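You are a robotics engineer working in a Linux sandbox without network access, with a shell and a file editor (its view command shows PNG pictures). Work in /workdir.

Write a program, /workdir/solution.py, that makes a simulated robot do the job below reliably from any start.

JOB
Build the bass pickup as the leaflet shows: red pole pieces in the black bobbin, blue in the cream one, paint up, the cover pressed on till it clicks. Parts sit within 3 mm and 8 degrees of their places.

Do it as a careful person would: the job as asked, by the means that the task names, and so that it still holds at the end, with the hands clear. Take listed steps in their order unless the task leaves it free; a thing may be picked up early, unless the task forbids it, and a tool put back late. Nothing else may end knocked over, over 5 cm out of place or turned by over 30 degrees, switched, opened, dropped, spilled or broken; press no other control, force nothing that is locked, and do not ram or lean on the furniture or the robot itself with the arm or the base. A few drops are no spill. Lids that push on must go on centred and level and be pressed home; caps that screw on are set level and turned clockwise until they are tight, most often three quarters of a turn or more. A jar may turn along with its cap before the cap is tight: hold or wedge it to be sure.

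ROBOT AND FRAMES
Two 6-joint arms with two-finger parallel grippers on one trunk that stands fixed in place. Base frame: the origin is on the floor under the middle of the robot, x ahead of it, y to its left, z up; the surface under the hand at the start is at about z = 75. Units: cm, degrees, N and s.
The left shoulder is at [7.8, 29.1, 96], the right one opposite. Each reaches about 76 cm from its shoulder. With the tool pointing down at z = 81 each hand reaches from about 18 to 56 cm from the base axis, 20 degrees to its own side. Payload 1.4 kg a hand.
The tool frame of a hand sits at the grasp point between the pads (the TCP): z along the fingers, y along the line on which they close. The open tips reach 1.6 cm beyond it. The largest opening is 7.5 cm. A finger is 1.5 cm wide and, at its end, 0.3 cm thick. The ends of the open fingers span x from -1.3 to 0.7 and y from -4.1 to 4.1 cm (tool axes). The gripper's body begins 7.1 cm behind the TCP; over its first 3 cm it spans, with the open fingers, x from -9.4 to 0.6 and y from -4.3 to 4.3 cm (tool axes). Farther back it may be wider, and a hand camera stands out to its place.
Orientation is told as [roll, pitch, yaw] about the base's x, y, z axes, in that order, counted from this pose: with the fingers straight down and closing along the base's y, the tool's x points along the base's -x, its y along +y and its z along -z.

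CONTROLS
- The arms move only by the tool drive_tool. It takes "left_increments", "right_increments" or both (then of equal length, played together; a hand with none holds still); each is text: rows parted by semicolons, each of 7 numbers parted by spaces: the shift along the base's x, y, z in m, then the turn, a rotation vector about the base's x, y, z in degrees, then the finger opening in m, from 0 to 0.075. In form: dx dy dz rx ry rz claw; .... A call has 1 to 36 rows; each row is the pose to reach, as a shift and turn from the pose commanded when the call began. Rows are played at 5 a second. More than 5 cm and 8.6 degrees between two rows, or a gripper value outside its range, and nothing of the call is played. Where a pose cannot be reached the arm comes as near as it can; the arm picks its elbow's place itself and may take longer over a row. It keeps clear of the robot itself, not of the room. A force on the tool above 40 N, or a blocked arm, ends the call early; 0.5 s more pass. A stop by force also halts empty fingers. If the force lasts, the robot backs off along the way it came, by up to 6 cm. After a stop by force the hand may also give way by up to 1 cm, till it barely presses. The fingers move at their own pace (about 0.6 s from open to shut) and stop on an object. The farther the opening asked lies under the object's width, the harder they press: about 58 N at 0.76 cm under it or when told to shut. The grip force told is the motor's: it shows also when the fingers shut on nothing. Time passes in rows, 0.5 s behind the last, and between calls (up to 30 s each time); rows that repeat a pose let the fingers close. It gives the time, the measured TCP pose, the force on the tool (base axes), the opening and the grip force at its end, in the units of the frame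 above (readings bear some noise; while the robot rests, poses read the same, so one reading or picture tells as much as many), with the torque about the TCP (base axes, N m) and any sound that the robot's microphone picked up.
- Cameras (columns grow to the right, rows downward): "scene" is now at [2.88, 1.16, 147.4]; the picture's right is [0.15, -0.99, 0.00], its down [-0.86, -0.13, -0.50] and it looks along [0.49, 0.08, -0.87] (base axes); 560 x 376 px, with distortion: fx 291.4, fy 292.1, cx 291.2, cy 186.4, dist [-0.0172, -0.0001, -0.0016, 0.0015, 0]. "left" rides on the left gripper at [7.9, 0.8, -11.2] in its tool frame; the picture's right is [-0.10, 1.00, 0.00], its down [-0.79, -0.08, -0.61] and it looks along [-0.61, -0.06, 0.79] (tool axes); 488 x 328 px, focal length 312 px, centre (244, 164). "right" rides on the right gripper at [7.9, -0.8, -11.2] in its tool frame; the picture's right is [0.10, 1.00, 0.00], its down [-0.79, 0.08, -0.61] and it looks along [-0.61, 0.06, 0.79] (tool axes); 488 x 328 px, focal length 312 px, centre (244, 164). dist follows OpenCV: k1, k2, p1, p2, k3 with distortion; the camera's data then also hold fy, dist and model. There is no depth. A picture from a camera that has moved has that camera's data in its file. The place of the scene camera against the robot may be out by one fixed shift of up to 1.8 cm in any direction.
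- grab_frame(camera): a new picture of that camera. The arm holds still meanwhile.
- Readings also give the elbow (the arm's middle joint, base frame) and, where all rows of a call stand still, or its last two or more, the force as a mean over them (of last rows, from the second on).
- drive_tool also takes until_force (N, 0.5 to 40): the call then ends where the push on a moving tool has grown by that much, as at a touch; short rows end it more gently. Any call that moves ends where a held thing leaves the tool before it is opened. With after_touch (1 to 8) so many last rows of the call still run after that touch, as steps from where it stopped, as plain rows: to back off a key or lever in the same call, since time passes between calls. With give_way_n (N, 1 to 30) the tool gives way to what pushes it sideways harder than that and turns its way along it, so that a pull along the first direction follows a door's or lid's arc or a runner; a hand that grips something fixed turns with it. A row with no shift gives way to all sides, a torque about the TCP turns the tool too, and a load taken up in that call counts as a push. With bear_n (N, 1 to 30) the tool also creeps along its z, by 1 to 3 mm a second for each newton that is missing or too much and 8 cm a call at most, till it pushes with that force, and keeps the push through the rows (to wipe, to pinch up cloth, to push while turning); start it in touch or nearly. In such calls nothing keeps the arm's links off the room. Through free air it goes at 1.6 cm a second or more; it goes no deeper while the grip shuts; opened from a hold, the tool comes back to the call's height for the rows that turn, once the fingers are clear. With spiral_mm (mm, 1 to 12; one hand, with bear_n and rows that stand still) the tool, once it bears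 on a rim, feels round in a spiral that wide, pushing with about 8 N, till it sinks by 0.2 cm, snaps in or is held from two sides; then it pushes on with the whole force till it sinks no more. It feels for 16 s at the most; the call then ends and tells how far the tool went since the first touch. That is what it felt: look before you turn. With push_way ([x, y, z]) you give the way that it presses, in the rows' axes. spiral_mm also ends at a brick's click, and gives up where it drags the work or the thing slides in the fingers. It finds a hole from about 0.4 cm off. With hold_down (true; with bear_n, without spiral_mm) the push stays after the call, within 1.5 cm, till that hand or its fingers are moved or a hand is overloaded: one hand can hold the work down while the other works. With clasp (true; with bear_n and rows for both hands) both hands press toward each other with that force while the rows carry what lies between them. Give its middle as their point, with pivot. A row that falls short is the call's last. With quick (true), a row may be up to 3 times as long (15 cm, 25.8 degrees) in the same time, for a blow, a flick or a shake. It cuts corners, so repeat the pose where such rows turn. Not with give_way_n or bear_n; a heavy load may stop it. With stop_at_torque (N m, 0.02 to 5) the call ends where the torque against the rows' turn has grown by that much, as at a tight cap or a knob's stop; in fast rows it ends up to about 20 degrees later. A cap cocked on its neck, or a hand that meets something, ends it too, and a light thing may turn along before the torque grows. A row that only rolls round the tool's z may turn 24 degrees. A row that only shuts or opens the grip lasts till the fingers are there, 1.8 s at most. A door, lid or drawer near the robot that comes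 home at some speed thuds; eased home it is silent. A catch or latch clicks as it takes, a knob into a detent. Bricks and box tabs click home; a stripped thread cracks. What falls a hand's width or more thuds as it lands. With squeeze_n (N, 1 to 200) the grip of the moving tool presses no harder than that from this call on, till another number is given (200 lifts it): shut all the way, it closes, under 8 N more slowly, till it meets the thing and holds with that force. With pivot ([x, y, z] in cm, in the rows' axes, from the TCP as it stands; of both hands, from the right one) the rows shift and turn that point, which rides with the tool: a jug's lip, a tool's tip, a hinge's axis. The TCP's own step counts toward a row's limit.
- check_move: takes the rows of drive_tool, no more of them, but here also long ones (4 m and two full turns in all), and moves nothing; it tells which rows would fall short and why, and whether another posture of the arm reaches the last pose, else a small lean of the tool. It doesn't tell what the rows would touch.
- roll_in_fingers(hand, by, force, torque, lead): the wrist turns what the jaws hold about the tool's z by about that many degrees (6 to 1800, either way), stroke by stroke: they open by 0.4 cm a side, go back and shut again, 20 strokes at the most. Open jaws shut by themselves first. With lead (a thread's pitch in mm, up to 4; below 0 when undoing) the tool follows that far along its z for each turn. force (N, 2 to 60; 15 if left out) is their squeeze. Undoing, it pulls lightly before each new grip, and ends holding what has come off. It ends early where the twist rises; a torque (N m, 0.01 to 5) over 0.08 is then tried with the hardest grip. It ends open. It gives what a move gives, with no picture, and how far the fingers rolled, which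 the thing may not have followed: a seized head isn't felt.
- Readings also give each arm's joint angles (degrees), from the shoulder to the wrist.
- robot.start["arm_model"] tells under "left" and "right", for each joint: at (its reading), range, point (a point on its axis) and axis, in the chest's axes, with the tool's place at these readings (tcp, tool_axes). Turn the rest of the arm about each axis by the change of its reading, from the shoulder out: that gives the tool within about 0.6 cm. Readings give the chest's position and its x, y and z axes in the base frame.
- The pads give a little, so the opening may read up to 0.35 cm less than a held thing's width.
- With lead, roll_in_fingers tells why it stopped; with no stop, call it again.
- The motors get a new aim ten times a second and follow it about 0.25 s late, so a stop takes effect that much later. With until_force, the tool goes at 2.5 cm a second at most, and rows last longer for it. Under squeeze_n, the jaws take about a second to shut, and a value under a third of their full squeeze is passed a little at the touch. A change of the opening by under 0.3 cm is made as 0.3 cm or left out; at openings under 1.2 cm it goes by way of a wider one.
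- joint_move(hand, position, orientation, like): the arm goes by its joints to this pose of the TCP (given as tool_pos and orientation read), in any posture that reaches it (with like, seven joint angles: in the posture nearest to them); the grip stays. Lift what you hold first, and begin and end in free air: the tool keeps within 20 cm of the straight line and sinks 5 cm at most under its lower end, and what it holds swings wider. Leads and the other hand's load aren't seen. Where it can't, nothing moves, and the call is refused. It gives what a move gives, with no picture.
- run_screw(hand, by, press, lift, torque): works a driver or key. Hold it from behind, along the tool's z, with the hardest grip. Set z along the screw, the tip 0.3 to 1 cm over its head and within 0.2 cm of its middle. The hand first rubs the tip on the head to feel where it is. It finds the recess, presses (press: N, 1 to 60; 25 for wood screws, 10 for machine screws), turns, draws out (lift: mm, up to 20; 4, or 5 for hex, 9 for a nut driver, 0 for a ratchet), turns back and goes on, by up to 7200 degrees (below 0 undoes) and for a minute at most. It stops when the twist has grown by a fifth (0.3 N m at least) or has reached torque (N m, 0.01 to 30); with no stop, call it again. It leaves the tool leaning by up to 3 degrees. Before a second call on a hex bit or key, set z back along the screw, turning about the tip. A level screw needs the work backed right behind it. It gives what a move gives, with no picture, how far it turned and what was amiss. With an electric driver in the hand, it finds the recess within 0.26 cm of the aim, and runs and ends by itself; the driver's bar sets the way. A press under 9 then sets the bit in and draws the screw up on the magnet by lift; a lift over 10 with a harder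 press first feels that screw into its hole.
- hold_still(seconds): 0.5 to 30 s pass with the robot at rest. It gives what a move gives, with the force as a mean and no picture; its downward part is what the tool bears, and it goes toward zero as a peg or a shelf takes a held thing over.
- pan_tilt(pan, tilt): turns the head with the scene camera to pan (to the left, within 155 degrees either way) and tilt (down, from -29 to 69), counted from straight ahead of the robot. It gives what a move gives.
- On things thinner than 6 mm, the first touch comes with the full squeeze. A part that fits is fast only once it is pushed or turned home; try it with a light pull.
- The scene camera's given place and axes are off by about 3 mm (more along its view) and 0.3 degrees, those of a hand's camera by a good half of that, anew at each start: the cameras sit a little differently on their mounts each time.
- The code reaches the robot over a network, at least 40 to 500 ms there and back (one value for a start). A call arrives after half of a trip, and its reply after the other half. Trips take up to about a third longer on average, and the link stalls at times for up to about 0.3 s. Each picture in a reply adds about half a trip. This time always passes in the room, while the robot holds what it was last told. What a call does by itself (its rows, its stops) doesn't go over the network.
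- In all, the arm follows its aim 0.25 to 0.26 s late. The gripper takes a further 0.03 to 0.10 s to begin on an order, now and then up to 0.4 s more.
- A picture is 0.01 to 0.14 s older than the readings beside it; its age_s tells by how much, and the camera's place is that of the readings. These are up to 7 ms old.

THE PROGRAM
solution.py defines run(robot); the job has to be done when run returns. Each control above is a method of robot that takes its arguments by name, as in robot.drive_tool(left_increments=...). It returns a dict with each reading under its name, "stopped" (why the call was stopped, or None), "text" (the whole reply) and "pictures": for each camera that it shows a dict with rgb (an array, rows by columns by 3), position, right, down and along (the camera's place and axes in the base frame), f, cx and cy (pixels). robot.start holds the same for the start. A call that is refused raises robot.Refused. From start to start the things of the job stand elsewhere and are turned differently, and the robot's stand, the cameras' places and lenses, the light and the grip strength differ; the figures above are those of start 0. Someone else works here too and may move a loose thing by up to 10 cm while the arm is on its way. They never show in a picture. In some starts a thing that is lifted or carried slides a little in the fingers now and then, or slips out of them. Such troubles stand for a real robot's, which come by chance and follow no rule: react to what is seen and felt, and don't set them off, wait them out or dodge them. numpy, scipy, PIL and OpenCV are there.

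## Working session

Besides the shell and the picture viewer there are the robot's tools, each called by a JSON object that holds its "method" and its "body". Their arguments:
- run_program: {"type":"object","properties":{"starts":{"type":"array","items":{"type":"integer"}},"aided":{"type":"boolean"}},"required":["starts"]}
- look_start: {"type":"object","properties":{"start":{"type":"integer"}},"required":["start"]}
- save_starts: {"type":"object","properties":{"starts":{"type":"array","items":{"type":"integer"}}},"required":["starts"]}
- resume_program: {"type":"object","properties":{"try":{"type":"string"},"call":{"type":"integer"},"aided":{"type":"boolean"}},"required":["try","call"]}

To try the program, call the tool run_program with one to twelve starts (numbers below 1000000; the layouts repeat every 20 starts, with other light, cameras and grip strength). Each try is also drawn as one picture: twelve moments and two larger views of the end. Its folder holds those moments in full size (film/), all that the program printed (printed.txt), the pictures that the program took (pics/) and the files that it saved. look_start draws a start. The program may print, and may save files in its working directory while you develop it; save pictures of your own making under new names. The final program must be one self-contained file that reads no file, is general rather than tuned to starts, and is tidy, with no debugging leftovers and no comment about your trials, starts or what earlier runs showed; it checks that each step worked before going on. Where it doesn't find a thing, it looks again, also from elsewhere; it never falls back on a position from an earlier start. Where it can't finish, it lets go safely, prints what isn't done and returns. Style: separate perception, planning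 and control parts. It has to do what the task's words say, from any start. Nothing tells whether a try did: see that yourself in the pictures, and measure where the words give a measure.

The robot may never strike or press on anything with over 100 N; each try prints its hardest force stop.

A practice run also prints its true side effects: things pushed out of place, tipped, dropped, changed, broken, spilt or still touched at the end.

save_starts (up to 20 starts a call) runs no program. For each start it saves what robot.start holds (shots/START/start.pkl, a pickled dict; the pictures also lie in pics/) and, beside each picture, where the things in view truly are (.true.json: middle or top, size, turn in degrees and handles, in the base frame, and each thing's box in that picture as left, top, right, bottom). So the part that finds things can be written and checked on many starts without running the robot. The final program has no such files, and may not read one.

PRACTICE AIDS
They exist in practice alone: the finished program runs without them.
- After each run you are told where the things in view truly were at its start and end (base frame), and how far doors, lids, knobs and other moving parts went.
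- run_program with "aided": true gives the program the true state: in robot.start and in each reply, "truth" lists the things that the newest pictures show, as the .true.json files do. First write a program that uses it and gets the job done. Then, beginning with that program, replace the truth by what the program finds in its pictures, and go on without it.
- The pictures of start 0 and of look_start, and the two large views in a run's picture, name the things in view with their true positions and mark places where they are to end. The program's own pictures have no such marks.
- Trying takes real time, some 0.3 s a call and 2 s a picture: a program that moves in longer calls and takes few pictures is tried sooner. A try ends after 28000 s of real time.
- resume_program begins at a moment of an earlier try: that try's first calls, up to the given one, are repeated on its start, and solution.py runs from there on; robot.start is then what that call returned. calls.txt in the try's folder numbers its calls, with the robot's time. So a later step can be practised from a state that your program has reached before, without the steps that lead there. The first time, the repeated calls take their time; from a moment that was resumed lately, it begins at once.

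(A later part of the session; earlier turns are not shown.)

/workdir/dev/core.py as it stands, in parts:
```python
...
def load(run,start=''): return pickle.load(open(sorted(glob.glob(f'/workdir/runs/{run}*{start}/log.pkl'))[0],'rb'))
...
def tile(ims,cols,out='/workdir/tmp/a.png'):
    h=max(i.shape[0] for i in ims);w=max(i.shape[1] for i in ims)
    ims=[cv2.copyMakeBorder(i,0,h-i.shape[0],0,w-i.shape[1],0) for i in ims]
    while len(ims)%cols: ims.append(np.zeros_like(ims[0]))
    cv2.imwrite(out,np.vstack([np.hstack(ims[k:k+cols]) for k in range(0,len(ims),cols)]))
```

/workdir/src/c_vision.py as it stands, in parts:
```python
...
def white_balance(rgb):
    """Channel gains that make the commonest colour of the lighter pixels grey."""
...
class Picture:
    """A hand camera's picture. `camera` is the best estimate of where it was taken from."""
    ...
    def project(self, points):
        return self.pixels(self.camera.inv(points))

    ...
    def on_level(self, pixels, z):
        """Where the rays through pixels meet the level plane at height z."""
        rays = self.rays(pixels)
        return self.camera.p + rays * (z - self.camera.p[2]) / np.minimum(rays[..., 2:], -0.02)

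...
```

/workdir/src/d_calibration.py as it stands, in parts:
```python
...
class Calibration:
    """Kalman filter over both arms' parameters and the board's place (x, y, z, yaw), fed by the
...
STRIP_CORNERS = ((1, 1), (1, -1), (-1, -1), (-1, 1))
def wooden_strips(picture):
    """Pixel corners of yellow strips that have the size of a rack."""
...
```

```bash
cd /workdir; cat src/c_vision.py src/d_calibration.py; cat dev/core.py; cat tmp/t1.py
```

```text
# ======================================================================================
# Perception: pictures and edge fitting
# ======================================================================================

def camera_pose(data):
    axes = np.column_stack([data["right"], data["down"], data["along"]])
    return Pose(Rotation.from_matrix(axes).as_matrix(), data["position"])


def sample(image, pixels):
    """Bilinear values of an image at pixels (..., 2)."""
    flat = np.asarray(pixels, np.float32).reshape(-1, pixels.shape[-2], 2)
    values = cv2.remap(image, flat[..., 0], flat[..., 1], cv2.INTER_LINEAR)
    return values.reshape(pixels.shape[:-1] + image.shape[2:])


def white_balance(rgb):
    """Channel gains that make the commonest colour of the lighter pixels grey."""
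    colours = rgb[::4, ::4].reshape(-1, 3) + 1
    light = colours[(colours.mean(1) > np.median(colours.mean(1))) & (colours.max(1) < 250)]
    if len(light) < 50:
        return np.ones(3, np.float32)
    return np.median(light.mean(1, keepdims=True) / light, 0)


class Picture:
    """A hand camera's picture. `camera` is the best estimate of where it was taken from."""

    def __init__(self, data):
        self.rgb = np.asarray(data["rgb"], np.float32)
        self.focal = data["f"]
        self.centre = np.array([data["cx"], data["cy"]]) - 0.5
        self.camera = camera_pose(data)
        self.smooth = cv2.GaussianBlur(self.rgb, (0, 0), 0.7)
        self.slopes = [cv2.Sobel(self.smooth, cv2.CV_32F, *d, scale=1 / 8) for d in ((1, 0), (0, 1))]
        self.level = cv2.GaussianBlur(self.rgb.mean(2), (0, 0), 2.0) + 25
        self.clear = np.zeros(self.rgb.shape[:2], np.uint8)
        self.clear[3:-3, 3:-3] = 1
        self.balanced = self.smooth * white_balance(self.smooth)

    def pixels(self, points):
        """Pixels of points given in the camera's frame."""
        return points[..., :2] / np.maximum(points[..., 2:], 0.5) * self.focal + self.centre

    def project(self, points):
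        return self.pixels(self.camera.inv(points))

    def rays(self, pixels):
        flat = (np.asarray(pixels, float) - self.centre) / self.focal
        return np.concatenate([flat, np.ones(flat.shape[:-1] + (1,))], -1) @ self.camera.R.T

    def on_level(self, pixels, z):
        """Where the rays through pixels meet the level plane at height z."""
        rays = self.rays(pixels)
        return self.camera.p + rays * (z - self.camera.p[2]) / np.minimum(rays[..., 2:], -0.02)

    def without(self, solids, margin=2):
        """A copy in which convex solids (points in the camera's frame) are masked out."""
        masked = copy.copy(self)
        masked.clear = self.clear.copy()
        for solid in solids:
            if solid[:, 2].min() > 1.0:
                hull = cv2.convexHull(np.round(self.pixels(solid)).astype(np.int32))
                cv2.fillConvexPoly(masked.clear, hull, 0)
                if margin:
                    cv2.polylines(masked.clear, [hull], True, 0, 2 * margin)
        return masked

    def shows(self, pixels):
        """Which pixels lie inside the picture and are not masked."""
        rows, cols = self.clear.shape
        at = np.round(pixels).astype(int)
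        return self.clear[np.clip(at[..., 1], 0, rows - 1), np.clip(at[..., 0], 0, cols - 1)] > 0

    def layout(self, edges, seen):
        """Pixels and normals of edges whose frame is at `seen` in the camera's, and which of
        them are in view and not blurred into the edge below them."""
        points = seen(edges.points)
        pixels = self.pixels(points)
        along = self.pixels(points + 0.01 * edges.tangents @ seen.R.T) - pixels
        normals = along[:, ::-1] * [1, -1] / (np.linalg.norm(along, axis=1)[:, None] + 1e-9)
        below = self.pixels(points - edges.drop[:, None] * seen.R[:, 2]) - pixels
        wall = np.abs((below * normals).sum(1))
        facing = (edges.outward @ seen.R.T * points).sum(1) < 0
        distinct = ~facing | (wall < 0.8) | (wall > 4.5)
        return pixels, normals, distinct & self.shows(pixels) & (points[:, 2] > 2)

    def contrast(self, pixels, normals):
        """Colour slope across edges, and the share of it that runs along them."""
        gx, gy = (sample(s, pixels) for s in self.slopes)
        across = gx * normals[..., :1] + gy * normals[..., 1:]
        along = gy * normals[..., :1] - gx * normals[..., 1:]
        return np.sqrt((across ** 2).mean(-1)), np.sqrt((along ** 2).mean(-1))

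    def find_edges(self, pixels, normals, reach):
        """Offsets along the normals of the three clearest edges within reach (nan if none)."""
        steps = np.arange(-reach - 1, reach + 1.01, 0.5)
        probes = pixels[:, None] + steps[None, :, None] * normals[:, None]
        across, along = self.contrast(probes, normals[:, None])
        left, mid, right = across[:, :-2], across[:, 1:-1], across[:, 2:]
        strength = (across / sample(self.level, probes))[:, 1:-1]
        peak = (mid > left) & (mid >= right) & (mid > 1.3 * along[:, 1:-1]) & (strength > 0.018)
        strength = np.where(peak & self.shows(probes[:, 1:-1]), strength, 0)
        strength[strength < 0.3 * strength.max(1, keepdims=True)] = 0
        best = np.argsort(-strength, 1)[:, :3]
        offsets = steps[1:-1] + 0.25 * (left - right) / np.minimum(left - 2 * mid + right, -1e-6)
        offsets[strength == 0] = np.nan
        return np.take_along_axis(offsets, best, 1)


class Fit:
    """Result of an edge fit: parameters, their information, and how well the edges matched."""

    def __init__(self, x, information, matched, shown):
        self.x, self.information, self.matched, self.shown = x, information, matched, shown
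        self.share = matched / max(shown, 1)


EDGE_NOISE = 1.0


def fit_edges(views, information, reaches, guess=None):
    """Finds the parameters x (prior: zero, with the given information) that lay edges on what
    pictures show. Each view is (picture, edges, place): place(x) gives the pose of the edges'
    frame in the camera's. The search narrows through the reaches (pixels)."""
    x = np.zeros(len(information)) if guess is None else guess
    total, matched, shown = information, 0, 0
    for reach in reaches:
        rows, offsets = [], []
        for picture, edges, place in views:
            seen = place(x)
            pixels, normals, usable = picture.layout(edges, seen)
            if not usable.any():
                continue
            points, pixels, normals = edges.points[usable], pixels[usable], normals[usable]
            offsets.append(picture.find_edges(pixels, normals, reach))
            moved = [picture.pixels(place(x + 1e-4 * e)(points)) for e in np.eye(len(x))]
            rows.append((((np.array(moved) - pixels) * normals).sum(2) / 1e-4).T)
        if not rows:
            break
        J, offsets = np.vstack(rows), np.nan_to_num(np.vstack(offsets), nan=1e3)
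        step = np.zeros(len(x))
        for width in np.geomspace(reach, max(0.7, reach / 4), 5):
            gaps = offsets - (J @ step)[:, None]
            gap = np.take_along_axis(gaps, np.abs(gaps).argmin(1)[:, None], 1)[:, 0]
            weight = 1 / (1 + (gap / width) ** 2) ** 2 / EDGE_NOISE ** 2
            total = information + J.T @ (J * weight[:, None])
            step += np.linalg.solve(total, J.T @ (weight * gap) - information @ (x + step))
        x = x + step
        matched, shown = int((np.abs(gap) < 0.9).sum()), len(gap)
    return Fit(x, total, matched, shown)


# ======================================================================================
# Perception: where the hands truly are
# ======================================================================================

SIDES = ("left", "right")


class ArmModel:
    """Turns an arm's readings into the true pose of its hand and camera.

    Its 12 parameters are six joint offsets, the sag of three joints under gravity, and a turn
    of the camera on its mount. The camera's place on the hand is measured from the fingers."""

    SPREAD = np.radians([1.0, 1.5, 1.5, 2.0, 2.0, 2.0, 1.0, 1.0, 1.0, 0.2, 0.2, 0.2])
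    PLAY = np.radians([0.2, 0.12, 0.12, 0.2, 0.2, 0.2])

    def __init__(self, start, side):
        self.side = side
        self.chain = Chain(start, side)
        self.read_mount = self.chain.tool0.inv @ camera_pose(start["pictures"][side])
        self.mount = Pose(self.read_mount.R, CAMERA_AT[side])
        self.params = np.zeros(len(self.SPREAD))

    def loads(self, q):
        """Gravity's lever on the three joints that carry the arm, each about 1 at full stretch."""
        tool, points, axes = self.chain.frames(q)
        masses = np.array([(points[1] + points[2]) / 2, (points[2] + points[3]) / 2,
                           (points[4] + tool.p) / 2])
        levers = [np.cross(masses[j - 1:] - points[j], -EZ).sum(0) @ axes[j] for j in (1, 2, 3)]
        return np.array(levers) / [100, 40, 10]

    def errors(self, loads, params=None):
        params = self.params if params is None else params
        return params[:6] + np.r_[0, loads * params[6:9], 0, 0]

    def camera_on_hand(self, params=None):
        """The mount, turned about the finger tips so that these keep their place in the picture."""
        R = turn((self.params if params is None else params)[9:])
        return Pose(R, TIP - R @ TIP) @ self.mount

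    def hand(self, q, play=0.0):
        """True pose of the hand at joint readings q."""
        return self.chain.pose(q + self.errors(self.loads(q)) + play)

    def readings_for(self, goal, seed=None, play=0.0):
        """Joint readings at which the hand truly is at goal, or None."""
        q = self.chain.solve(goal, seed)
        return None if q is None else q - self.errors(self.loads(q)) - play

    def fingers(self, opening):
        """The fingers and the gripper's body as convex solids in the camera's frame."""
        groups = [("near", "near_out", "far", "knee", "heel", "back"),
                  ("knee", "shoulder", "root", "root_top", "heel", "back")]
        solids = [finger_points(g, sign, opening) for g in groups for sign in (1, -1)]
        solids.append(box_corners((-1.0, -7.5, -8.0), (0.8, 7.5, -5.6)))
        return [self.mount.inv(solid) for solid in solids]

    def measure_mount(self, pictures, opening):
        """Finds the camera's place on the hand from the outline of the open fingers."""
        edges = finger_edges(opening)
        views = [(p, edges, lambda x: self.mount.shifted(x).inv) for p in pictures]
        fit = fit_edges(views, np.eye(3) / 0.3 ** 2, (12, 6, 3, 2))
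        self.mount = self.mount.shifted(fit.x)
        return fit


class Calibration:
    """Kalman filter over both arms' parameters and the board's place (x, y, z, yaw), fed by the
    edges of the board, its racks and the baseplate in each picture."""

    def __init__(self, start):
        self.arms = {side: ArmModel(start, side) for side in SIDES}
        self.state = np.zeros(28)
        self.state[26] = TABLE_Z + BOARD_THICK
        spread = np.r_[ArmModel.SPREAD, ArmModel.SPREAD, 30, 30, 0.3, 0.3]
        self.covariance = np.diag(spread ** 2)

    @staticmethod
    def board_at(state):
        return Pose(turn(EZ * state[-1]), state[-4:-1])

    @property
    def board(self):
        return self.board_at(self.state)

    @staticmethod
    def indices(side):
        return np.r_[12 * SIDES.index(side) + np.arange(12), 24:28]

    def prior(self, side):
        """Information on one arm's parameters, the board's place and the play of the joints."""
        own = self.indices(side)
        information = np.diag(np.r_[np.zeros(16), ArmModel.PLAY ** -2])
        information[:16, :16] = np.linalg.inv(self.covariance[np.ix_(own, own)])
        return information

    def viewer(self, side, q):
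        """The board as the camera sees it, as a function of changes to what prior() covers."""
        arm, base = self.arms[side], self.state[self.indices(side)]
        loads = arm.loads(q)

        def place(x):
            state = base + x[:16]
            hand = arm.chain.pose(q + arm.errors(loads, state[:12]) + x[16:])
            return (hand @ arm.camera_on_hand(state[:12])).inv @ self.board_at(state)
        return place

    def update(self, side, change, information):
        """Takes over the result of a fit that began from prior(side)."""
        own = self.indices(side)
        before = self.covariance[np.ix_(own, own)]
        gain = self.covariance[:, own] @ np.linalg.inv(before)
        self.state = self.state + gain @ change[:16]
        self.covariance = self.covariance - gain @ (before - np.linalg.inv(information)[:16, :16]) @ gain.T
        for name, arm in self.arms.items():
            arm.params = self.state[self.indices(name)[:12]]

    def match(self, side, picture, q, guess=None):
        """Fits the board's edges in a picture, beginning from a guess of the changes."""
        place, prior = self.viewer(side, q), self.prior(side)
        reaches = (10, 6, 3, 2, 2) if guess is not None else (5, 3, 2)
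        return fit_edges([(picture, BOARD_EDGES, place)], prior, reaches, guess)

    def guesses(self, side, picture, q):
        """Changes that would lay one of the model's racks on a wooden strip in the picture."""
        place, prior = self.viewer(side, q), self.prior(side)
        for outline in wooden_strips(picture):
            for x, y in RACK_AT:
                corners = np.array([[x + sx * RACK_HALF[0], y + sy * RACK_HALF[1], RACK_TOP]
                                    for sx, sy in STRIP_CORNERS])
                change = np.zeros(len(prior))
                change[12:14] = (picture.on_level(outline, self.board.p[2] + RACK_TOP)
                                 - self.board(corners)).mean(0)[:2]
                for _ in range(4):
                    now = picture.pixels(place(change)(corners)).ravel()
                    J = np.array([picture.pixels(place(change + 1e-4 * e)(corners)).ravel() - now
                                  for e in np.eye(len(prior))]).T / 1e-4 / 2.5
                    change += np.linalg.solve(prior + J.T @ J,
                                              J.T @ (outline.ravel() - now) / 2.5 - prior @ change)
                if change @ prior @ change < 40:
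                    yield change


STRIP_CORNERS = ((1, 1), (1, -1), (-1, -1), (-1, 1))


def wooden_strips(picture):
    """Pixel corners of yellow strips that have the size of a rack."""
    red, green, blue = np.moveaxis(picture.balanced, 2, 0)
    yellow = ((red - blue) > 0.33 * (red + 10)) & (green > 0.62 * red) & (picture.clear > 0)
    yellow = cv2.morphologyEx(yellow.astype(np.uint8), cv2.MORPH_OPEN, np.ones((5, 5), np.uint8))
    level = TABLE_Z + BOARD_THICK + RACK_TOP
    for contour in cv2.findContours(yellow, cv2.RETR_EXTERNAL, cv2.CHAIN_APPROX_NONE)[0]:
        flat = picture.on_level(contour[:, 0], level)[:, :2].astype(np.float32)
        box = cv2.minAreaRect(flat)
        width, length = sorted(box[1])
        if abs(length / (2 * RACK_HALF[1]) - 1) < 0.15 and 1.7 < width < 3.6:
            corners = cv2.boxPoints(box)
            order = [np.argmax((corners - box[0]) @ [sx * 6, sy]) for sx, sy in STRIP_CORNERS]
            if len(set(order)) == 4:
                yield picture.project(np.c_[corners[order], np.full(4, level)])


import glob,pickle,sys,time
import numpy as np,cv2
_src=''.join(open(f).read() for f in sorted(glob.glob('/workdir/src/*.py')))
open('/workdir/tmp/_all.py','w').write(_src)
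exec(compile(_src,'/workdir/tmp/_all.py','exec'))
np.set_printoptions(suppress=True,linewidth=170,precision=3)
def load(run,start=''): return pickle.load(open(sorted(glob.glob(f'/workdir/runs/{run}*{start}/log.pkl'))[0],'rb'))
def draw(pic,sets,z=3,gam=1.):
    im=(255*(np.clip(pic.rgb[:,:,::-1],0,255)/255)**gam).astype(np.uint8)
    im=cv2.resize(im,None,fx=z,fy=z,interpolation=cv2.INTER_CUBIC)
    for pts,col in sets:
        for u in pts: cv2.circle(im,tuple(np.round(np.clip((u+.5)*z-.5,-1e4,1e4)).astype(int)),1 if z>1.5 else 0,col,-1)
    return im[::-1,::-1].copy()
def tile(ims,cols,out='/workdir/tmp/a.png'):
    h=max(i.shape[0] for i in ims);w=max(i.shape[1] for i in ims)
    ims=[cv2.copyMakeBorder(i,0,h-i.shape[0],0,w-i.shape[1],0) for i in ims]
    while len(ims)%cols: ims.append(np.zeros_like(ims[0]))
    cv2.imwrite(out,np.vstack([np.hstack(ims[k:k+cols]) for k in range(0,len(ims),cols)]))
import sys; sys.path.insert(0,'dev')
from core import *
st,LOG=load(sys.argv[1]);C=Calibration(st)
P=[]
for i,l in enumerate(LOG):
    if l['kind']=='pic':
        h=l['h'];a=C.arms[h];p=Picture(l['r']['pictures'][h]);q=a.chain.solve(p.camera@a.read_mount.inv,l['q'])
        P.append((i,h,l['tag'],p,q,l['g']*100))
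for h in SIDES:
    f=C.arms[h].measure_mount([p for i,hh,t,p,q,g in P if hh==h and t=='survey']+[Picture(st['pictures'][h])],7.5);print(h,f.x,f.share)
done=set();out=[]
for i,h,t,p,q,g in P:
    a=C.arms[h];p=p.without(a.fingers(g));t0=time.time()
    if h not in done:
        fits=[C.match(h,p,q,gs) for gs in C.guesses(h,p,q)];print([(f.matched,f.shown) for f in fits])
        f=max(fits,key=lambda f:f.matched);done.add(h)
    else: f=C.match(h,p,q)
    seen=C.viewer(h,q)(f.x)
    C.update(h,f.x,f.information)
    print(i,h[0],t[:12],f.matched,f.shown,'play',np.degrees(f.x[16:]).round(2),'%.2f'%(time.time()-t0))
    out.append((i,h,t,p,q,seen))
print(C.state[24:],np.degrees(C.state[:24]).round(2))
pickle.dump(out,open('tmp/t1.pkl','wb'))
```

```bash
cd /workdir; cat dev/xlib.py dev/x3.py; cat tmp/showlog.py tmp/crop.py; cat shots/0/pics/000_scene.true.json | head -c 5000
```

```text
import numpy as np, time, cv2, pickle
from scipy.spatial.transform import Rotation as Rot
R0=np.diag([-1.,1,-1])
def rpy2R(o): return Rot.from_euler('xyz',o,degrees=True).as_matrix()@R0
def R2rpy(R): return Rot.from_matrix(R@R0).as_euler('xyz',degrees=True)
def rv(v): return Rot.from_rotvec(v).as_matrix()
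IDX=[0,1,3,4,5,6]
class Kin:
    def __init__(s,start,h):
        m=start['arm_model'][h]
        s.q0=np.radians(np.array(m['at'])[IDX]);s.lim=np.radians(np.array(m['range'])[IDX])
        s.pt=np.array(m['point'])[IDX]+[0,0,96.];s.ax=np.array(m['axis'])[IDX]
        s.ax/=np.linalg.norm(s.ax,axis=1)[:,None]
        s.p0=np.array(m['tcp'])+[0,0,96.];s.R0=Rot.from_matrix(np.array(m['tool_axes']).T).as_matrix()
    def fk(s,q,full=False):
        R=np.eye(3);t=np.zeros(3);P=[];A=[]
        for i in range(6):
            P.append(R@s.pt[i]+t);A.append(R@s.ax[i])
            Ri=rv(s.ax[i]*(q[i]-s.q0[i]));t=t+R@(s.pt[i]-Ri@s.pt[i]);R=R@Ri
        p=R@s.p0+t
        if full: return p,R@s.R0,np.array(P),np.array(A)
        return p,R@s.R0
    def jac(s,q):
        p,R,P,A=s.fk(q,True)
        return p,R,np.vstack([np.cross(A,p-P).T,A.T])
    def ik(s,p,R,q):
        q=np.array(q,float)
        for it in range(60):
            pp,RR,J=s.jac(q)
            e=np.r_[p-pp,20*Rot.from_matrix(R@RR.T).as_rotvec()];J[3:]*=20
            if np.linalg.norm(e)<1e-4: return q,0.
            dq=np.linalg.solve(J.T@J+np.eye(6)*min(1.,0.5*np.linalg.norm(e)+1e-6),J.T@e)
            q=q+dq*min(1,0.3/np.abs(dq).max())
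        return q,np.linalg.norm(e)
LOG=[]
def strip(r):
    r=dict(r);r['pictures']={c:{k:v for k,v in p.items()} for c,p in r['pictures'].items()}
    return r
class Arm:
    def __init__(s,robot,h):
        s.r=robot;s.h=h;s.last=robot.start;s.k=Kin(robot.start,h)
        s.p=np.array(robot.start[h+'_tool_pos'],float);s.R=rpy2R(robot.start[h+'_orientation']);s.g=0.075
        s.q=s.k.ik(s.p,s.R,s.k.q0)[0]
    def play(s,poses,tag='',**kw):
        rows=[list((p-s.p)/100)+list(Rot.from_matrix(R@s.R.T).as_rotvec(degrees=True))+[s.g] for p,R in poses]
        r=s.r.drive_tool(**{s.h+'_increments':';'.join(' '.join('%.6f'%x for x in row) for row in rows)},**kw)
        s.p,s.R=poses[-1];s.last=r
        ex=[l for l in r['text'].split('\n') if not l.startswith(('time','left_','right_','chest','left joints','right joints'))]
        if ex: print(tag,ex)
        if 'commanded pose is now' in r['text']:
            s.p=np.array(r[s.h+'_tool_pos'],float);s.R=rpy2R(r[s.h+'_orientation'])
        s.q=s.k.ik(s.p,s.R,s.q)[0]
        LOG.append(dict(kind='move',h=s.h,tag=tag,q=s.q.copy(),p=s.p,R=s.R,g=s.g,r=strip(r)))
        return r
    def go(s,p,R,g=None,hold=1,step=3,**kw):
        if g is not None: s.g=g
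        p=np.array(p,float)
        q,e=s.k.ik(p,R,s.q)
        assert e<1e-3 and (q>s.k.lim[:,0]).all() and (q<s.k.lim[:,1]).all(),(p,np.degrees(q),e)
        d=p-s.p; w=Rot.from_matrix(R@s.R.T).as_rotvec()
        n=int(max(1,np.ceil(np.linalg.norm(d)/step),np.ceil(np.degrees(np.linalg.norm(w))/6)))
        poses=[(s.p+d*k/n,rv(w*k/n)@s.R) for k in range(1,n+1)]
        return s.play(poses+[poses[-1]]*hold,**kw)
    def goq(s,q,hold=0,**kw):
        return s.play([s.k.fk(q)]*(1+hold),**kw)
    def pic(s,tag='',cam=None):
        r=s.r.grab_frame(camera=cam or s.h)
        LOG.append(dict(kind='pic',h=s.h,tag=tag,q=s.q.copy(),p=s.p,R=s.R,g=s.g,r=strip(r)))
        return r
def save(robot):
    pickle.dump((strip(robot.start),LOG),open('log.pkl','wb'))
def feas(A,p,R):
    q,e=A.k.ik(np.array(p,float),R,A.q)
    m=np.radians([3,3,0,3,3,3])
    return e<1e-3 and (q>A.k.lim[:,0]+m).all() and (q<A.k.lim[:,1]-m).all() and q[2]>np.radians(28)
def run(robot):
  try:
    rng=np.random.default_rng(0)
    L=Arm(robot,'left');Rr=Arm(robot,'right')
    T={}
    def note(r):
        for t in r.get('truth') or []: T[(t['name'],tuple(np.round(t['centre'])))]=t
    note(robot.start)
    park={'left':[24,38,100],'right':[24,-38,100]}
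    for A in (L,Rr): A.go(park[A.h],rpy2R([0,0,0]))
    for A,sg in ((L,1),(Rr,-1)):
        for x,y,pi in [(27,26,15),(27,4,15),(33,4,0),(33,26,0),(41,26,-8),(41,4,-8)]:
            p,R=[x,sg*y,100],rpy2R([0,pi,0])
            if feas(A,p,R): A.go(p,R);note(A.pic('survey'))
            else: print('infeasible',A.h,x,y,pi)
        A.go(park[A.h],rpy2R([0,0,0]))
    b=np.array([t['centre'] for t in T.values() if t['name']=='pickup baseplate'][0])
    for A,sg in ((L,1),(Rr,-1)):
        n=0
        A.go([min(b[0]-6,38),b[1]+sg*8,92],rpy2R([0,0,0]))
        for it in range(400):
            yaw=-sg*rng.uniform(-40,100);pi=rng.uniform(-25,15);ro=rng.uniform(-12,12)
            R=rpy2R([ro,pi,yaw]);d=rng.uniform(17,30)
            cam=b-R@(np.array([-0.61,0,0.79])*np.cos(.27)+np.array([.79,0,.61])*np.sin(.27))*d
            p=cam-R@[7.9,0,-11.2]
            body=p+R@[-9.4,0,-7.1]
            if p[2]<83 or max(body[0]+3,p[0])>b[0]+10+0.3*(min(body[2],p[2])-75) or not feas(A,p,R): continue
            try: A.go(p,R)
            except Exception as e: print(e);continue
            note(A.pic('calib'));n+=1
            if n>=14: break
        A.go([min(b[0]-6,38),b[1]+sg*8,92],rpy2R([0,0,0]))
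        for t in list(T.values()):
            if t['name'] not in ('pole piece','wound bobbin','pickup cover'): continue
            c=np.array(t['centre'])
            if (c[1]-b[1])*sg<0: continue
            az=np.degrees(np.arctan2(c[1]-sg*30,c[0]-6))
            for pi in (0,-10,-20,-30):
                R=rpy2R([0,pi,az]);p=c+[0,0,4.5]
                p2=c+[0,0,8]-R[:,2]*0
                if feas(A,p,R) and feas(A,p2,R) and (p+R@[-9.4,0,-7.1])[0]<b[0]+11+0.35*((p+R@[-9.4,0,-7.1])[2]-75):
                    A.go(p2,R,g=0.05);note(A.pic('near '+t['name']));A.go(p,R,g=0.04);note(A.pic('close '+t['name']));A.go(p2,R);break
        A.go([min(b[0]-6,38),b[1]+sg*12,95],rpy2R([0,0,0]),g=0.075)
        A.go(park[A.h],rpy2R([0,0,0]))
    LOG.append(dict(kind='truth',T=list(T.values())))
  finally: save(robot)
import sys,pickle,cv2,numpy as np,glob
# usage: showlog.py run out cols scale tagfilter [idx...]
run,out,cols,sc,tag=sys.argv[1],sys.argv[2],int(sys.argv[3]),float(sys.argv[4]),sys.argv[5]
st,LOG=pickle.load(open(glob.glob(f'runs/{run}*/log.pkl')[0],'rb'))
sel=[(i,l) for i,l in enumerate(LOG) if l['kind']=='pic' and tag in l['tag']]
if sys.argv[6:]: sel=[sel[int(k)] for k in sys.argv[6:]]
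ims=[]
for i,l in sel:
    im=list(l['r']['pictures'].values())[0]['rgb'][::-1,::-1,::-1]
    im=cv2.resize(im,None,fx=sc,fy=sc,interpolation=cv2.INTER_CUBIC if sc>1 else cv2.INTER_AREA)
    cv2.putText(im,f"{i} {l['h']} {l['tag']}",(3,14),0,0.5,(0,255,255),1);ims.append(im)
while len(ims)%cols: ims.append(np.zeros_like(ims[0]))
cv2.imwrite(out,np.vstack([np.hstack(ims[k:k+cols]) for k in range(0,len(ims),cols)]))
import sys,pickle,cv2,numpy as np,glob
# usage: crop.py out cols zoom w h gamma run:idx:cx:cy ...  (cx,cy in upright picture, original px)
out,cols,z,w,h,gam=sys.argv[1],int(sys.argv[2]),float(sys.argv[3]),int(sys.argv[4]),int(sys.argv[5]),float(sys.argv[6])
C={};ims=[]
for a in sys.argv[7:]:
    run,i,cx,cy=a.split(':')
    if run not in C: C[run]=pickle.load(open(glob.glob(f'runs/{run}*/log.pkl')[0],'rb'))[1]
    im=list(C[run][int(i)]['r']['pictures'].values())[0]['rgb'][::-1,::-1,::-1].copy()
    im=cv2.getRectSubPix(im,(w,h),(int(cx)-.5,int(cy)-.5))
    im=(255*(im/255.)**gam).astype(np.uint8)
    im=cv2.resize(im,None,fx=z,fy=z,interpolation=cv2.INTER_CUBIC);cv2.putText(im,a,(3,14),0,0.5,(0,255,255),1);ims.append(im)
while len(ims)%cols: ims.append(np.zeros_like(ims[0]))
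cv2.imwrite(out,np.vstack([np.hstack(ims[k:k+cols]) for k in range(0,len(ims),cols)]))
{"time_s": 0.0, "things": [{"name": "wound bobbin", "centre": [29.4, 22.7, 76.6], "size": [9.2, 2.3, 1.2], "yaw": -90.0, "tilt": 0, "foot_top_z": [76.0, 77.2], "box": [210, 217, 247, 232]}, {"name": "pole piece", "centre": [26.9, 30.5, 77.0], "size": [1.0, 1.0, 2.1], "yaw": 100.0, "tilt": 0, "foot_top_z": [76.0, 78.1], "box": [194, 226, 199, 232]}, {"name": "pole piece", "centre": [41.4, 26.6, 76.1], "size": [1.0, 1.0, 2.1], "yaw": -142.0, "tilt": 0, "foot_top_z": [75.0, 77.1]}, {"name": "pole piece", "centre": [24.2, 14.9, 77.0], "size": [1.0, 1.0, 2.1], "yaw": -175.0, "tilt": 0, "foot_top_z": [76.0, 78.1], "box": [252, 245, 256, 251]}, {"name": "wound bobbin", "centre": [23.1, 37.5, 76.2], "size": [9.2, 2.3, 1.2], "yaw": 108.0, "tilt": 7, "foot_top_z": [75.0, 77.4], "box": [148, 232, 186, 249]}, {"name": "pole piece", "centre": [31.6, -19.3, 76.1], "size": [1.0, 1.0, 2.1], "yaw": -46.0, "tilt": 0, "foot_top_z": [75.0, 77.1], "box": [390, 238, 396, 244]}, {"name": "pole piece", "centre": [23.4, 9.0, 77.0], "size": [1.0, 1.0, 2.1], "yaw": 75.0, "tilt": 0, "foot_top_z": [76.0, 78.1]}, {"name": "pole piece", "centre": [20.9, -20.0, 76.1], "size": [1.0, 1.0, 2.1], "yaw": 56.0, "tilt": 0, "foot_top_z": [75.0, 77.1], "box": [394, 282, 400, 288]}, {"name": "pole piece", "centre": [24.7, -16.9, 77.0], "size": [1.0, 1.0, 2.1], "yaw": -112.0, "tilt": 0, "foot_top_z": [76.0, 78.1], "box": [382, 263, 388, 269]}, {"name": "pickup cover", "centre": [33.2, -8.5, 77.0], "size": [9.7, 5.2, 2.1], "yaw": -90.0, "tilt": 0, "foot_top_z": [76.0, 78.1], "box": [331, 215, 371, 242]}, {"name": "pickup baseplate", "centre": [29.2, 8.0, 76.9], "size": [12.8, 5.4, 1.8], "yaw": -90.0, "tilt": 0, "foot_top_z": [76.0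, 77.8], "box": [260, 222, 310, 248]}, {"name": "pickup work board", "centre": [29.2, 8.0, 75.9], "size": [52.0, 21.0, 1.8], "yaw": -90.0, "tilt": 0, "foot_top_z": [75.0, 76.8], "box": [174, 186, 388, 294]}, {"name": "pickup leaflet", "centre": [49.6, -0.4, 88.1], "size": [38.0, 15.7, 26.1], "yaw": -92.0, "tilt": 0, "foot_top_z": [75.0, 101.1], "box": [255, 90, 411, 204]}, {"name": "paper roll", "centre": [47.5, 25.5, 77.8], "size": [5.2, 5.2, 5.7], "yaw": 180.0, "tilt": 0, "foot_top_z": [75.0, 80.7], "box": [232, 170, 245, 176]}, {"name": "staple strip", "centre": [48.0, 34.0, 75.5], "size": [1.3, 6.0, 1.1], "yaw": -90.0, "tilt": 0, "foot_top_z": [75.0, 76.1], "box": [203, 154, 210, 173]}, {"name": "pencil", "centre": [54.0, 42.5, 75.3], "size": [0.8, 0.7, 17.6], "yaw": -90.0, "tilt": 90, "foot_top_z": [74.8, 75.8], "box": [178, 124, 198, 168]}]}
```

```bash
cd /workdir; python3 tmp/showlog.py 007 tmp/a.png 4 0.9 survey; python3 tmp/showlog.py 007 tmp/b.png 4 0.9 close
```

```text
(no output)
```

View /workdir/tmp/a.png

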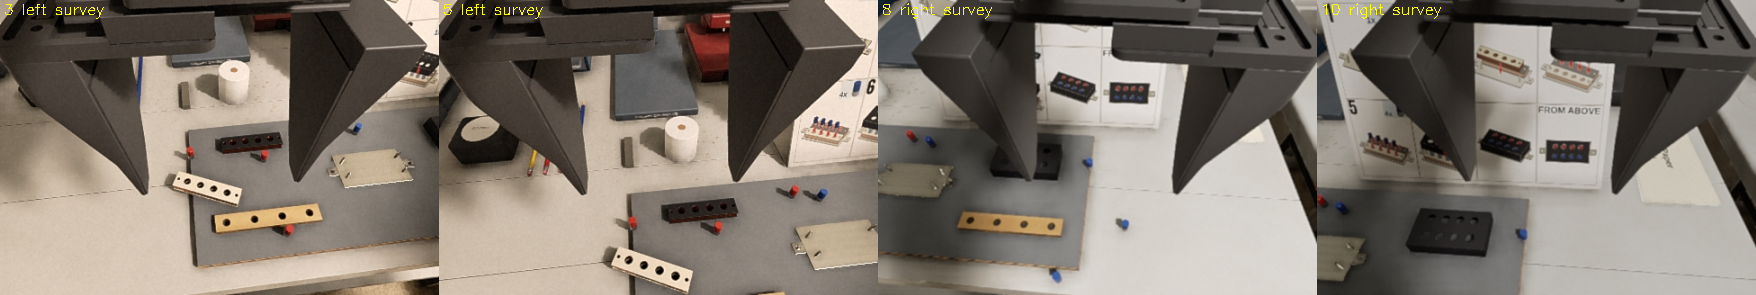

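View /workdir/tmp/b.png

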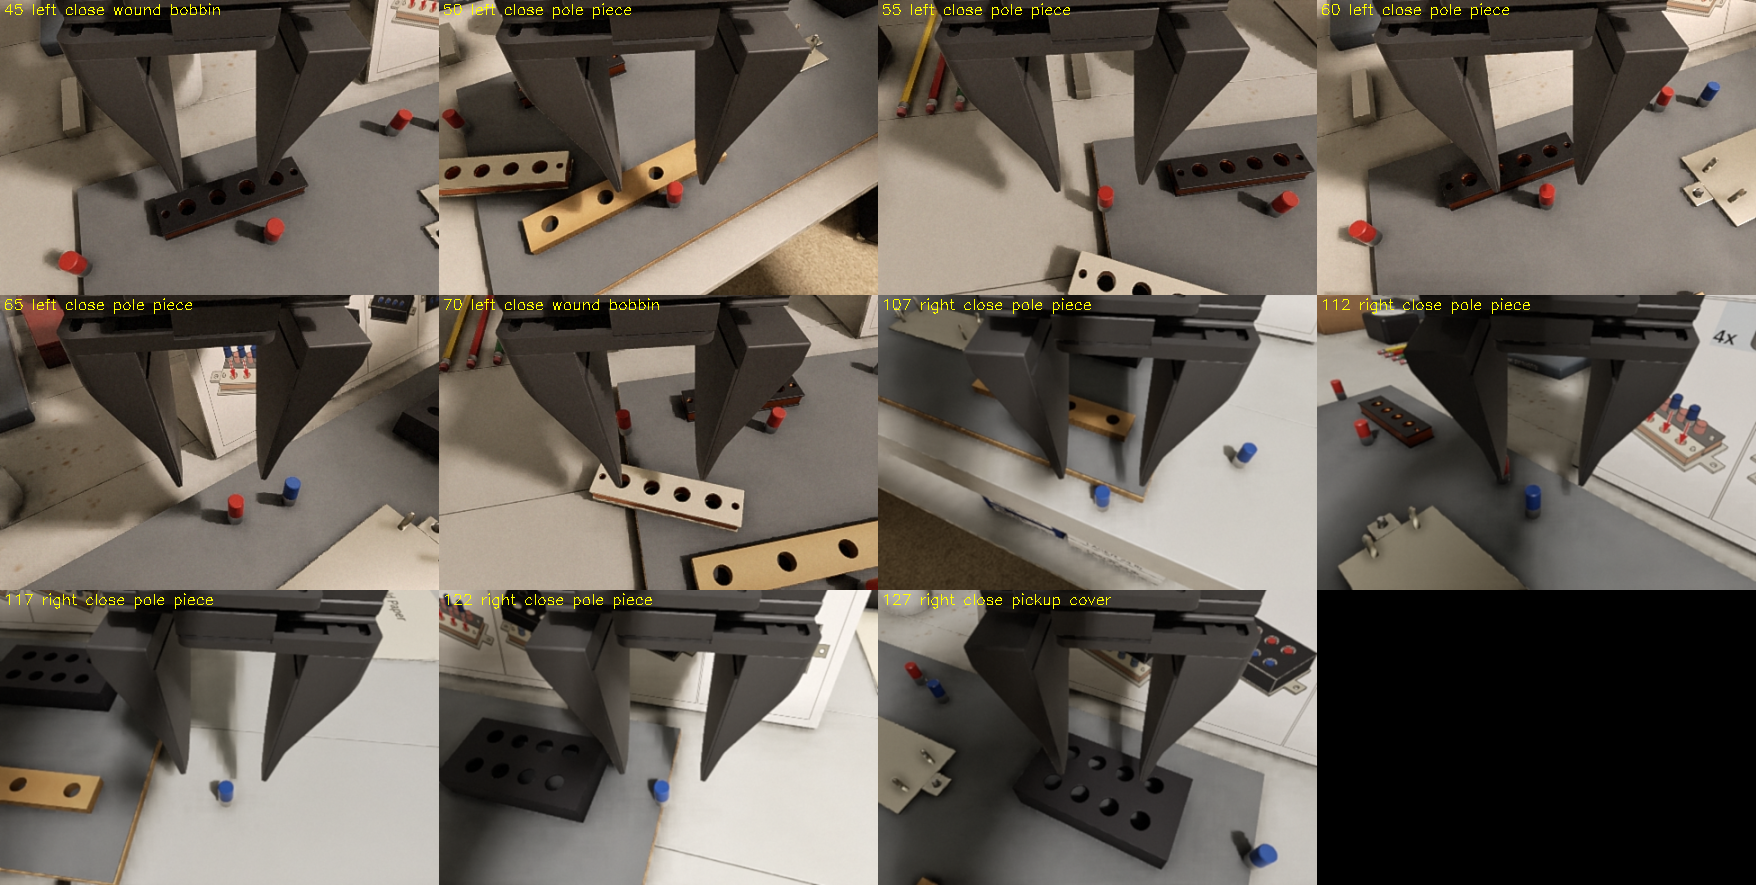

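```bash
cd /workdir; cat > tmp/t2.py <<'E'
import sys; sys.path.insert(0,'dev')
from core import *
st,LOG=load('007');C=Calibration(st)
ims=[]
for i in (3,8):
    l=LOG[i];h=l['h'];p=Picture(l['r']['pictures'][h])
    red, green, blue = np.moveaxis(p.balanced, 2, 0)
    yellow = ((red - blue) > 0.33 * (red + 10)) & (green > 0.62 * red)
    ims+=[np.clip(p.balanced[::-1,::-1,::-1],0,255).astype(np.uint8),np.repeat(yellow[::-1,::-1,None],3,2).astype(np.uint8)*255]
    print(white_balance(p.smooth))
    yellow = cv2.morphologyEx(yellow.astype(np.uint8), cv2.MORPH_OPEN, np.ones((5, 5), np.uint8))
    for c in cv2.findContours(yellow, cv2.RETR_EXTERNAL, cv2.CHAIN_APPROX_NONE)[0]:
        print(cv2.minAreaRect(p.on_level(c[:,0],76.8)[:,:2].astype(np.float32)))
    print(list(wooden_strips(p)))
tile(ims,2)
print(LOG[-1])
E
python3 tmp/t2.py
```

```text
[0.92  0.996 1.099]
((38.830806732177734, 16.108945846557617), (0.4610142707824707, 0.5625659823417664), 75.42073059082031)
((38.516258239746094, 17.073627471923828), (0.805286169052124, 0.9404077529907227), 76.41841125488281)
((38.79994201660156, 22.553979873657227), (1.0322562456130981, 5.6428141593933105), 0.9573521614074707)
((30.222658157348633, 13.899349212646484), (1.2612398862838745, 0.26980945467948914), 83.9192123413086)
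((29.63531494140625, 3.149224281311035), (3.6835777759552, 1.3797495365142822), 83.91783142089844)
[]
[0.977 0.996 1.028]
((47.41374206542969, -53.31074142456055), (6.96019172668457, 1.622493863105774), 0.43880483508110046)
((38.298370361328125, -14.262964248657227), (2.5139737129211426, 13.44618034362793), 1.6823958158493042)
[array([[393.214,  92.934],
       [281.087,  85.007],
       [284.452,  63.885],
       [401.39 ,  72.547]])]
{'kind': 'truth', 'T': [{'name': 'wound bobbin', 'centre': [50.4, 19.5, 76.6], 'size': [9.2, 2.3, 1.2], 'yaw': -90.0, 'tilt': 0, 'foot_top_z': [76.0, 77.2]}, {'name': 'pole piece', 'centre': [36.3, 17.5, 77.0], 'size': [1.0, 1.0, 2.1], 'yaw': 175.0, 'tilt': 0, 'foot_top_z': [76.0, 78.1]}, {'name': 'pole piece', 'centre': [49.3, 28.8, 77.0], 'size': [1.0, 1.0, 2.1], 'yaw': -75.0, 'tilt': 0, 'foot_top_z': [76.0, 78.1]}, {'name': 'pole piece', 'centre': [47.4, 18.2, 77.0], 'size': [1.0, 1.0, 2.1], 'yaw': -148.0, 'tilt': 0, 'foot_top_z': [76.0, 78.1]}, {'name': 'pole piece', 'centre': [51.5, 6.5, 77.0], 'size': [1.0, 1.0, 2.1], 'yaw': 56.0, 'tilt': 0, 'foot_top_z': [76.0, 78.1]}, {'name': 'wound bobbin', 'centre': [43.5, 26.9, 76.6], 'size': [9.2, 2.3, 1.2], 'yaw': -115.0, 'tilt': 0, 'foot_top_z': [76.0, 77.2]}, {'name': 'pole piece', 'centre': [32.5, -20.6, 76.1], 'size': [1.0, 1.0, 2.1], 'yaw': 45.0, 'tilt': 0, 'foot_top_z': [75.0, 77.1]}, {'name': 'pole piece', 'centre': [50.6, 2.9, 77.0], 'size': [1.0, 1.0, 2.1], 'yaw': 107.0, 'tilt': 0, 'foot_top_z': [76.0, 78.1]}, {'name': 'pole piece', 'centre': [39.5, -28.4, 76.1], 'size': [1.0, 1.0, 2.1], 'yaw': -104.0, 'tilt': 0, 'foot_top_z': [75.0, 77.1]}, {'name': 'pole piece', 'centre': [48.2, -22.9, 77.0], 'size': [1.0, 1.0, 2.1], 'yaw': 30.0, 'tilt': 0, 'foot_top_z': [76.0, 78.1]}, {'name': 'pickup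 cover', 'centre': [48.2, -13.5, 77.0], 'size': [9.7, 5.2, 2.1], 'yaw': -90.0, 'tilt': 0, 'foot_top_z': [76.0, 78.1]}, {'name': 'pickup baseplate', 'centre': [44.2, 3.0, 76.9], 'size': [12.8, 5.4, 1.8], 'yaw': -90.0, 'tilt': 0, 'foot_top_z': [76.0, 77.8]}, {'name': 'pickup work board', 'centre': [44.2, 3.0, 75.9], 'size': [52.0, 21.0, 1.8], 'yaw': -90.0, 'tilt': 0, 'foot_top_z': [75.0, 76.8]}, {'name': 'paper roll', 'centre': [62.5, 20.5, 77.8], 'size': [5.2, 5.2, 5.7], 'yaw': 180.0, 'tilt': 0, 'foot_top_z': [75.0, 80.7]}, {'name': 'pickup leaflet', 'centre': [65.0, -14.5, 88.1], 'size': [38.0, 15.7, 26.1], 'yaw': -89.0, 'tilt': 0, 'foot_top_z': [75.0, 101.1]}, {'name': 'staple strip', 'centre': [63.0, 29.0, 75.5], 'size': [1.3, 6.0, 1.1], 'yaw': -90.0, 'tilt': 0, 'foot_top_z': [75.0, 76.1]}, {'name': 'pencil', 'centre': [69.0, 37.5, 75.3], 'size': [0.8, 0.7, 17.6], 'yaw': -90.0, 'tilt': 90, 'foot_top_z': [74.8, 75.8]}, {'name': 'letter', 'centre': [66.8, -45.0, 75.1], 'size': [22.0, 11.0, 0.1], 'yaw': 180.0, 'tilt': 0, 'foot_top_z': [75.0, 75.1]}, {'name': 'pencil', 'centre': [69.0, 39.9, 75.3], 'size': [0.8, 0.7, 17.6], 'yaw': -90.0, 'tilt': 90, 'foot_top_z': [74.8, 75.8]}, {'name': 'pencil', 'centre': [69.0, 42.3, 75.3], 'size': [0.8, 0.7, 17.6], 'yaw': -90.0, 'tilt': 90, 'foot_top_z': [74.8, 75.8]}, {'name': 'adding machine three key', 'centre': [80.6, -22.9, 78.7], 'handles': [[80.5, -22.9, 79.1]], 'moves': 'slides', 'axis': [0.21, 0.0, -0.98], 'now': -0.0, 'shut_open': [0.0, 0.3]}, {'name': 'adding machine plus key', 'centre': [80.6, -25.7, 78.7], 'handles': [[80.5, -25.7, 79.1]], 'moves': 'slides', 'axis': [0.21, 0.0, -0.98], 'now': -0.0, 'shut_open': [0.0, 0.3]}]}
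```

View /workdir/tmp/a.png

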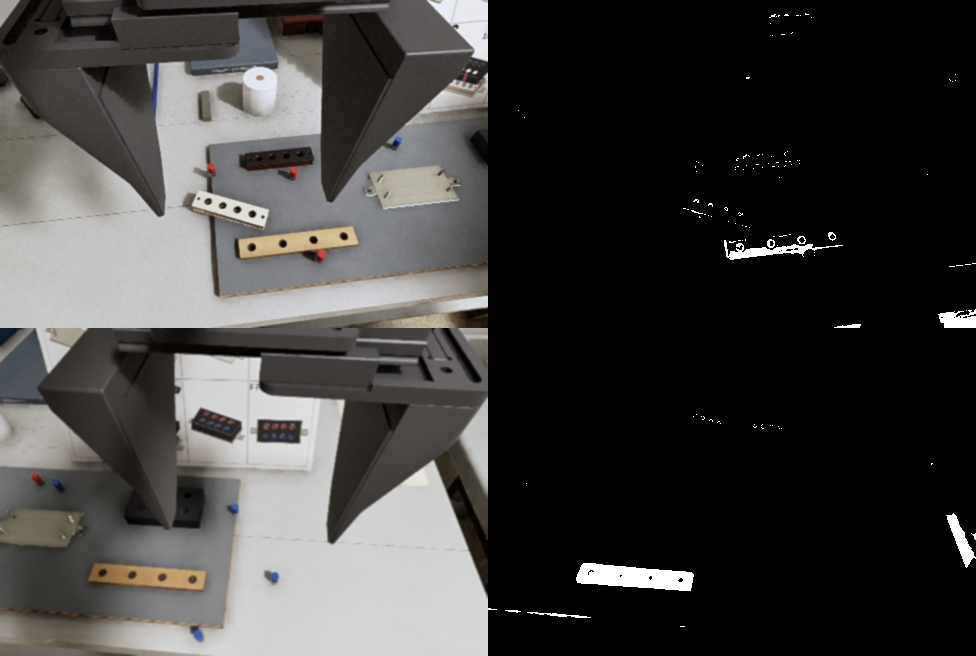

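```bash
cd /workdir; python3 - <<'E'
s=open('src/d_calibration.py').read()
a=s.index('def wooden_strips')
s=s[:a]+'''def wooden_strips(picture):
    """Pixel corners of yellow strips that have the size of a rack."""
    red, green, blue = np.moveaxis(picture.balanced, 2, 0)
    yellowness = (red - blue) / (red + 10) * (green > 0.6 * red) * (picture.clear > 0)
    level = TABLE_Z + BOARD_THICK + RACK_TOP
    found = []
    for threshold in (0.2, 0.28, 0.14, 0.38, 0.09):
        mask = cv2.morphologyEx((yellowness > threshold).astype(np.uint8), cv2.MORPH_OPEN, np.ones((5, 5)))
        for contour in cv2.findContours(mask, cv2.RETR_EXTERNAL, cv2.CHAIN_APPROX_NONE)[0]:
            box = cv2.minAreaRect(picture.on_level(contour[:, 0], level)[:, :2].astype(np.float32))
            width, length = sorted(box[1])
            known = any(np.hypot(*np.subtract(box[0], middle)) < 1 for middle in found)
            if not known and abs(length / (2 * RACK_HALF[1]) - 1) < 0.15 and 1.7 < width < 3.6:
                corners = cv2.boxPoints(box)
                order = [np.argmax((corners - box[0]) @ [sx * 6, sy]) for sx, sy in STRIP_CORNERS]
                if len(set(order)) == 4:
                    found.append(box[0])
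                    yield picture.project(np.c_[corners[order], np.full(4, level)])


'''
open('src/d_calibration.py','w').write(s)
E
python3 tmp/t1.py 007
```

```text
left [-0.194  0.083  0.238] 0.8674242424242424
right [ 0.118  0.251 -0.176] 0.8636363636363636
[(175, 273), (89, 285)]
3 l survey 175 273 play [ 0.    0.01  0.   -0.03  0.01 -0.  ] 0.07
5 l survey 141 161 play [ 0.1   0.06  0.01 -0.04  0.04 -0.04] 0.01
[(201, 238)]
8 r survey 201 238 play [-0.01  0.   -0.   -0.01 -0.    0.02] 0.07
10 r survey 86 100 play [ 0.13  0.04  0.   -0.06  0.05 -0.08] 0.01
14 l calib 41 267 play [ 0.01  0.    0.    0.04  0.02 -0.09] 0.01
16 l calib 24 178 play [ 0.16 -0.   -0.04 -0.14 -0.06 -0.01] 0.01
18 l calib 37 222 play [-0.02 -0.03 -0.01 -0.02 -0.01  0.07] 0.01
20 l calib 21 144 play [-0.03  0.01  0.01 -0.01 -0.12  0.12] 0.01
22 l calib 31 166 play [-0.04 -0.03 -0.02 -0.01  0.01  0.05] 0.01
24 l calib 17 124 play [ 0.14 -0.    0.    0.03 -0.07  0.01] 0.01
26 l calib 26 213 play [-0.14 -0.03 -0.01  0.03  0.04 -0.  ] 0.01
28 l calib 40 237 play [-0.06  0.08  0.03 -0.01  0.26 -0.02] 0.01
30 l calib 37 221 play [ 0.02  0.04  0.08  0.14 -0.14  0.07] 0.01
32 l calib 36 264 play [-0.25  0.08  0.03 -0.04  0.    0.21] 0.01
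34 l calib 40 264 play [-0.07  0.01  0.03  0.04 -0.09  0.13] 0.01
36 l calib 16 207 play [-0.02  0.07  0.09  0.21  0.01 -0.04] 0.01
38 l calib 32 249 play [-0.11  0.07  0.01 -0.1  -0.02  0.11] 0.01
40 l calib 32 215 play [-0.12 -0.03 -0.02 -0.04  0.05  0.1 ] 0.01
43 l near wound b 17 67 play [ 0.09 -0.1  -0.05 -0.02 -0.07 -0.02] 0.01
45 l close wound  8 41 play [-0.04  0.02  0.01  0.    0.01  0.01] 0.01
48 l near pole pi 35 157 play [ 0.29  0.1   0.08  0.08  0.15 -0.17] 0.01
50 l close pole p 16 130 play [-0.27 -0.04 -0.03 -0.02  0.12  0.02] 0.01
53 l near pole pi 1 24 play [-0.08  0.    0.    0.    0.04 -0.  ] 0.01
55 l close pole p 1 14 play [ 0.01  0.02  0.01  0.02  0.01 -0.01] 0.01
58 l near pole pi 6 106 play [-0.04 -0.03 -0.03 -0.06  0.01  0.01] 0.01
60 l close pole p 6 81 play [-0.14 -0.07 -0.08 -0.11  0.07  0.03] 0.01
63 l near pole pi 7 120 play [ 0.07 -0.05 -0.03 -0.04 -0.12  0.05] 0.01
65 l close pole p 9 100 play [-0.07  0.02  0.02  0.03  0.12 -0.1 ] 0.01
68 l near wound b 17 95 play [ 0.11  0.02  0.04  0.07 -0.07  0.01] 0.01
70 l close wound  10 52 play [ 0.08 -0.01 -0.01 -0.01 -0.03 -0.01] 0.01
76 r calib 62 240 play [-0.09  0.05 -0.02 -0.04  0.23 -0.09] 0.01
78 r calib 36 201 play [-0.25  0.06 -0.01 -0.15 -0.1   0.31] 0.01
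80 r calib 39 140 play [-0.21  0.01 -0.03 -0.09  0.04  0.06] 0.01
82 r calib 29 176 play [-0.15 -0.05 -0.04 -0.07  0.03  0.08] 0.01
84 r calib 17 158 play [ 0.04 -0.07 -0.04 -0.01  0.05 -0.03] 0.01
86 r calib 36 214 play [-0.06  0.02  0.02  0.04  0.15 -0.08] 0.01
88 r calib 74 210 play [-0.21 -0.05 -0.08 -0.17  0.15 -0.19] 0.01
90 r calib 111 298 play [-0.06  0.07  0.01 -0.13  0.51 -0.64] 0.01
92 r calib 41 258 play [-0.05  0.04  0.05  0.08  0.01 -0.07] 0.01
94 r calib 92 240 play [ 0.2   0.17  0.   -0.17  0.42 -1.  ] 0.01
96 r calib 118 216 play [-0.16  0.11  0.06  0.07  0.23 -0.56] 0.01
98 r calib 79 200 play [ 0.3   0.02  0.    0.11  0.39 -0.56] 0.01
100 r calib 76 229 play [-0.25 -0.12 -0.06  0.01  0.14  0.07] 0.01
102 r calib 35 157 play [-0.2   0.01 -0.01 -0.05 -0.07  0.16] 0.01
105 r near pole pi 42 78 play [-0.42 -0.01 -0.06 -0.12  0.13  0.15] 0.01
107 r close pole p 8 65 play [ 0.08  0.02  0.03  0.03 -0.04 -0.01] 0.01
110 r near pole pi 24 95 play [-0.17  0.09  0.07  0.12  0.07 -0.06] 0.01
112 r close pole p 11 109 play [-0.04  0.03  0.01 -0.03 -0.05  0.09] 0.01
115 r near pole pi 17 47 play [ 0.26 -0.06 -0.05 -0.03 -0.26  0.11] 0.01
117 r close pole p 3 49 play [-0.09 -0.01 -0.02 -0.04  0.04  0.01] 0.01
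120 r near pole pi 15 24 play [-0.1   0.02  0.02  0.02 -0.09  0.11] 0.01
122 r close pole p 15 19 play [-0.02  0.08  0.07  0.1  -0.05  0.04] 0.01
125 r near pickup  18 114 play [-0.09 -0.01  0.03  0.13  0.    0.  ] 0.01
127 r close pickup 12 87 play [ 0.11  0.01  0.01  0.04 -0.13  0.08] 0.01
[46.235  2.928 76.525  0.   ] [ 0.56  0.38  1.27 -3.04  0.66  0.    0.65  0.33  0.27  0.15  0.1  -0.02 -0.48  0.94 -2.43  0.04 -0.11  0.94  0.82 -0.28 -0.88 -0.28  0.38  0.04]/workdir/tmp/_all.py:350: RuntimeWarning: invalid value encountered in divide
  strength = (across / sample(self.level, probes))[:, 1:-1]
```

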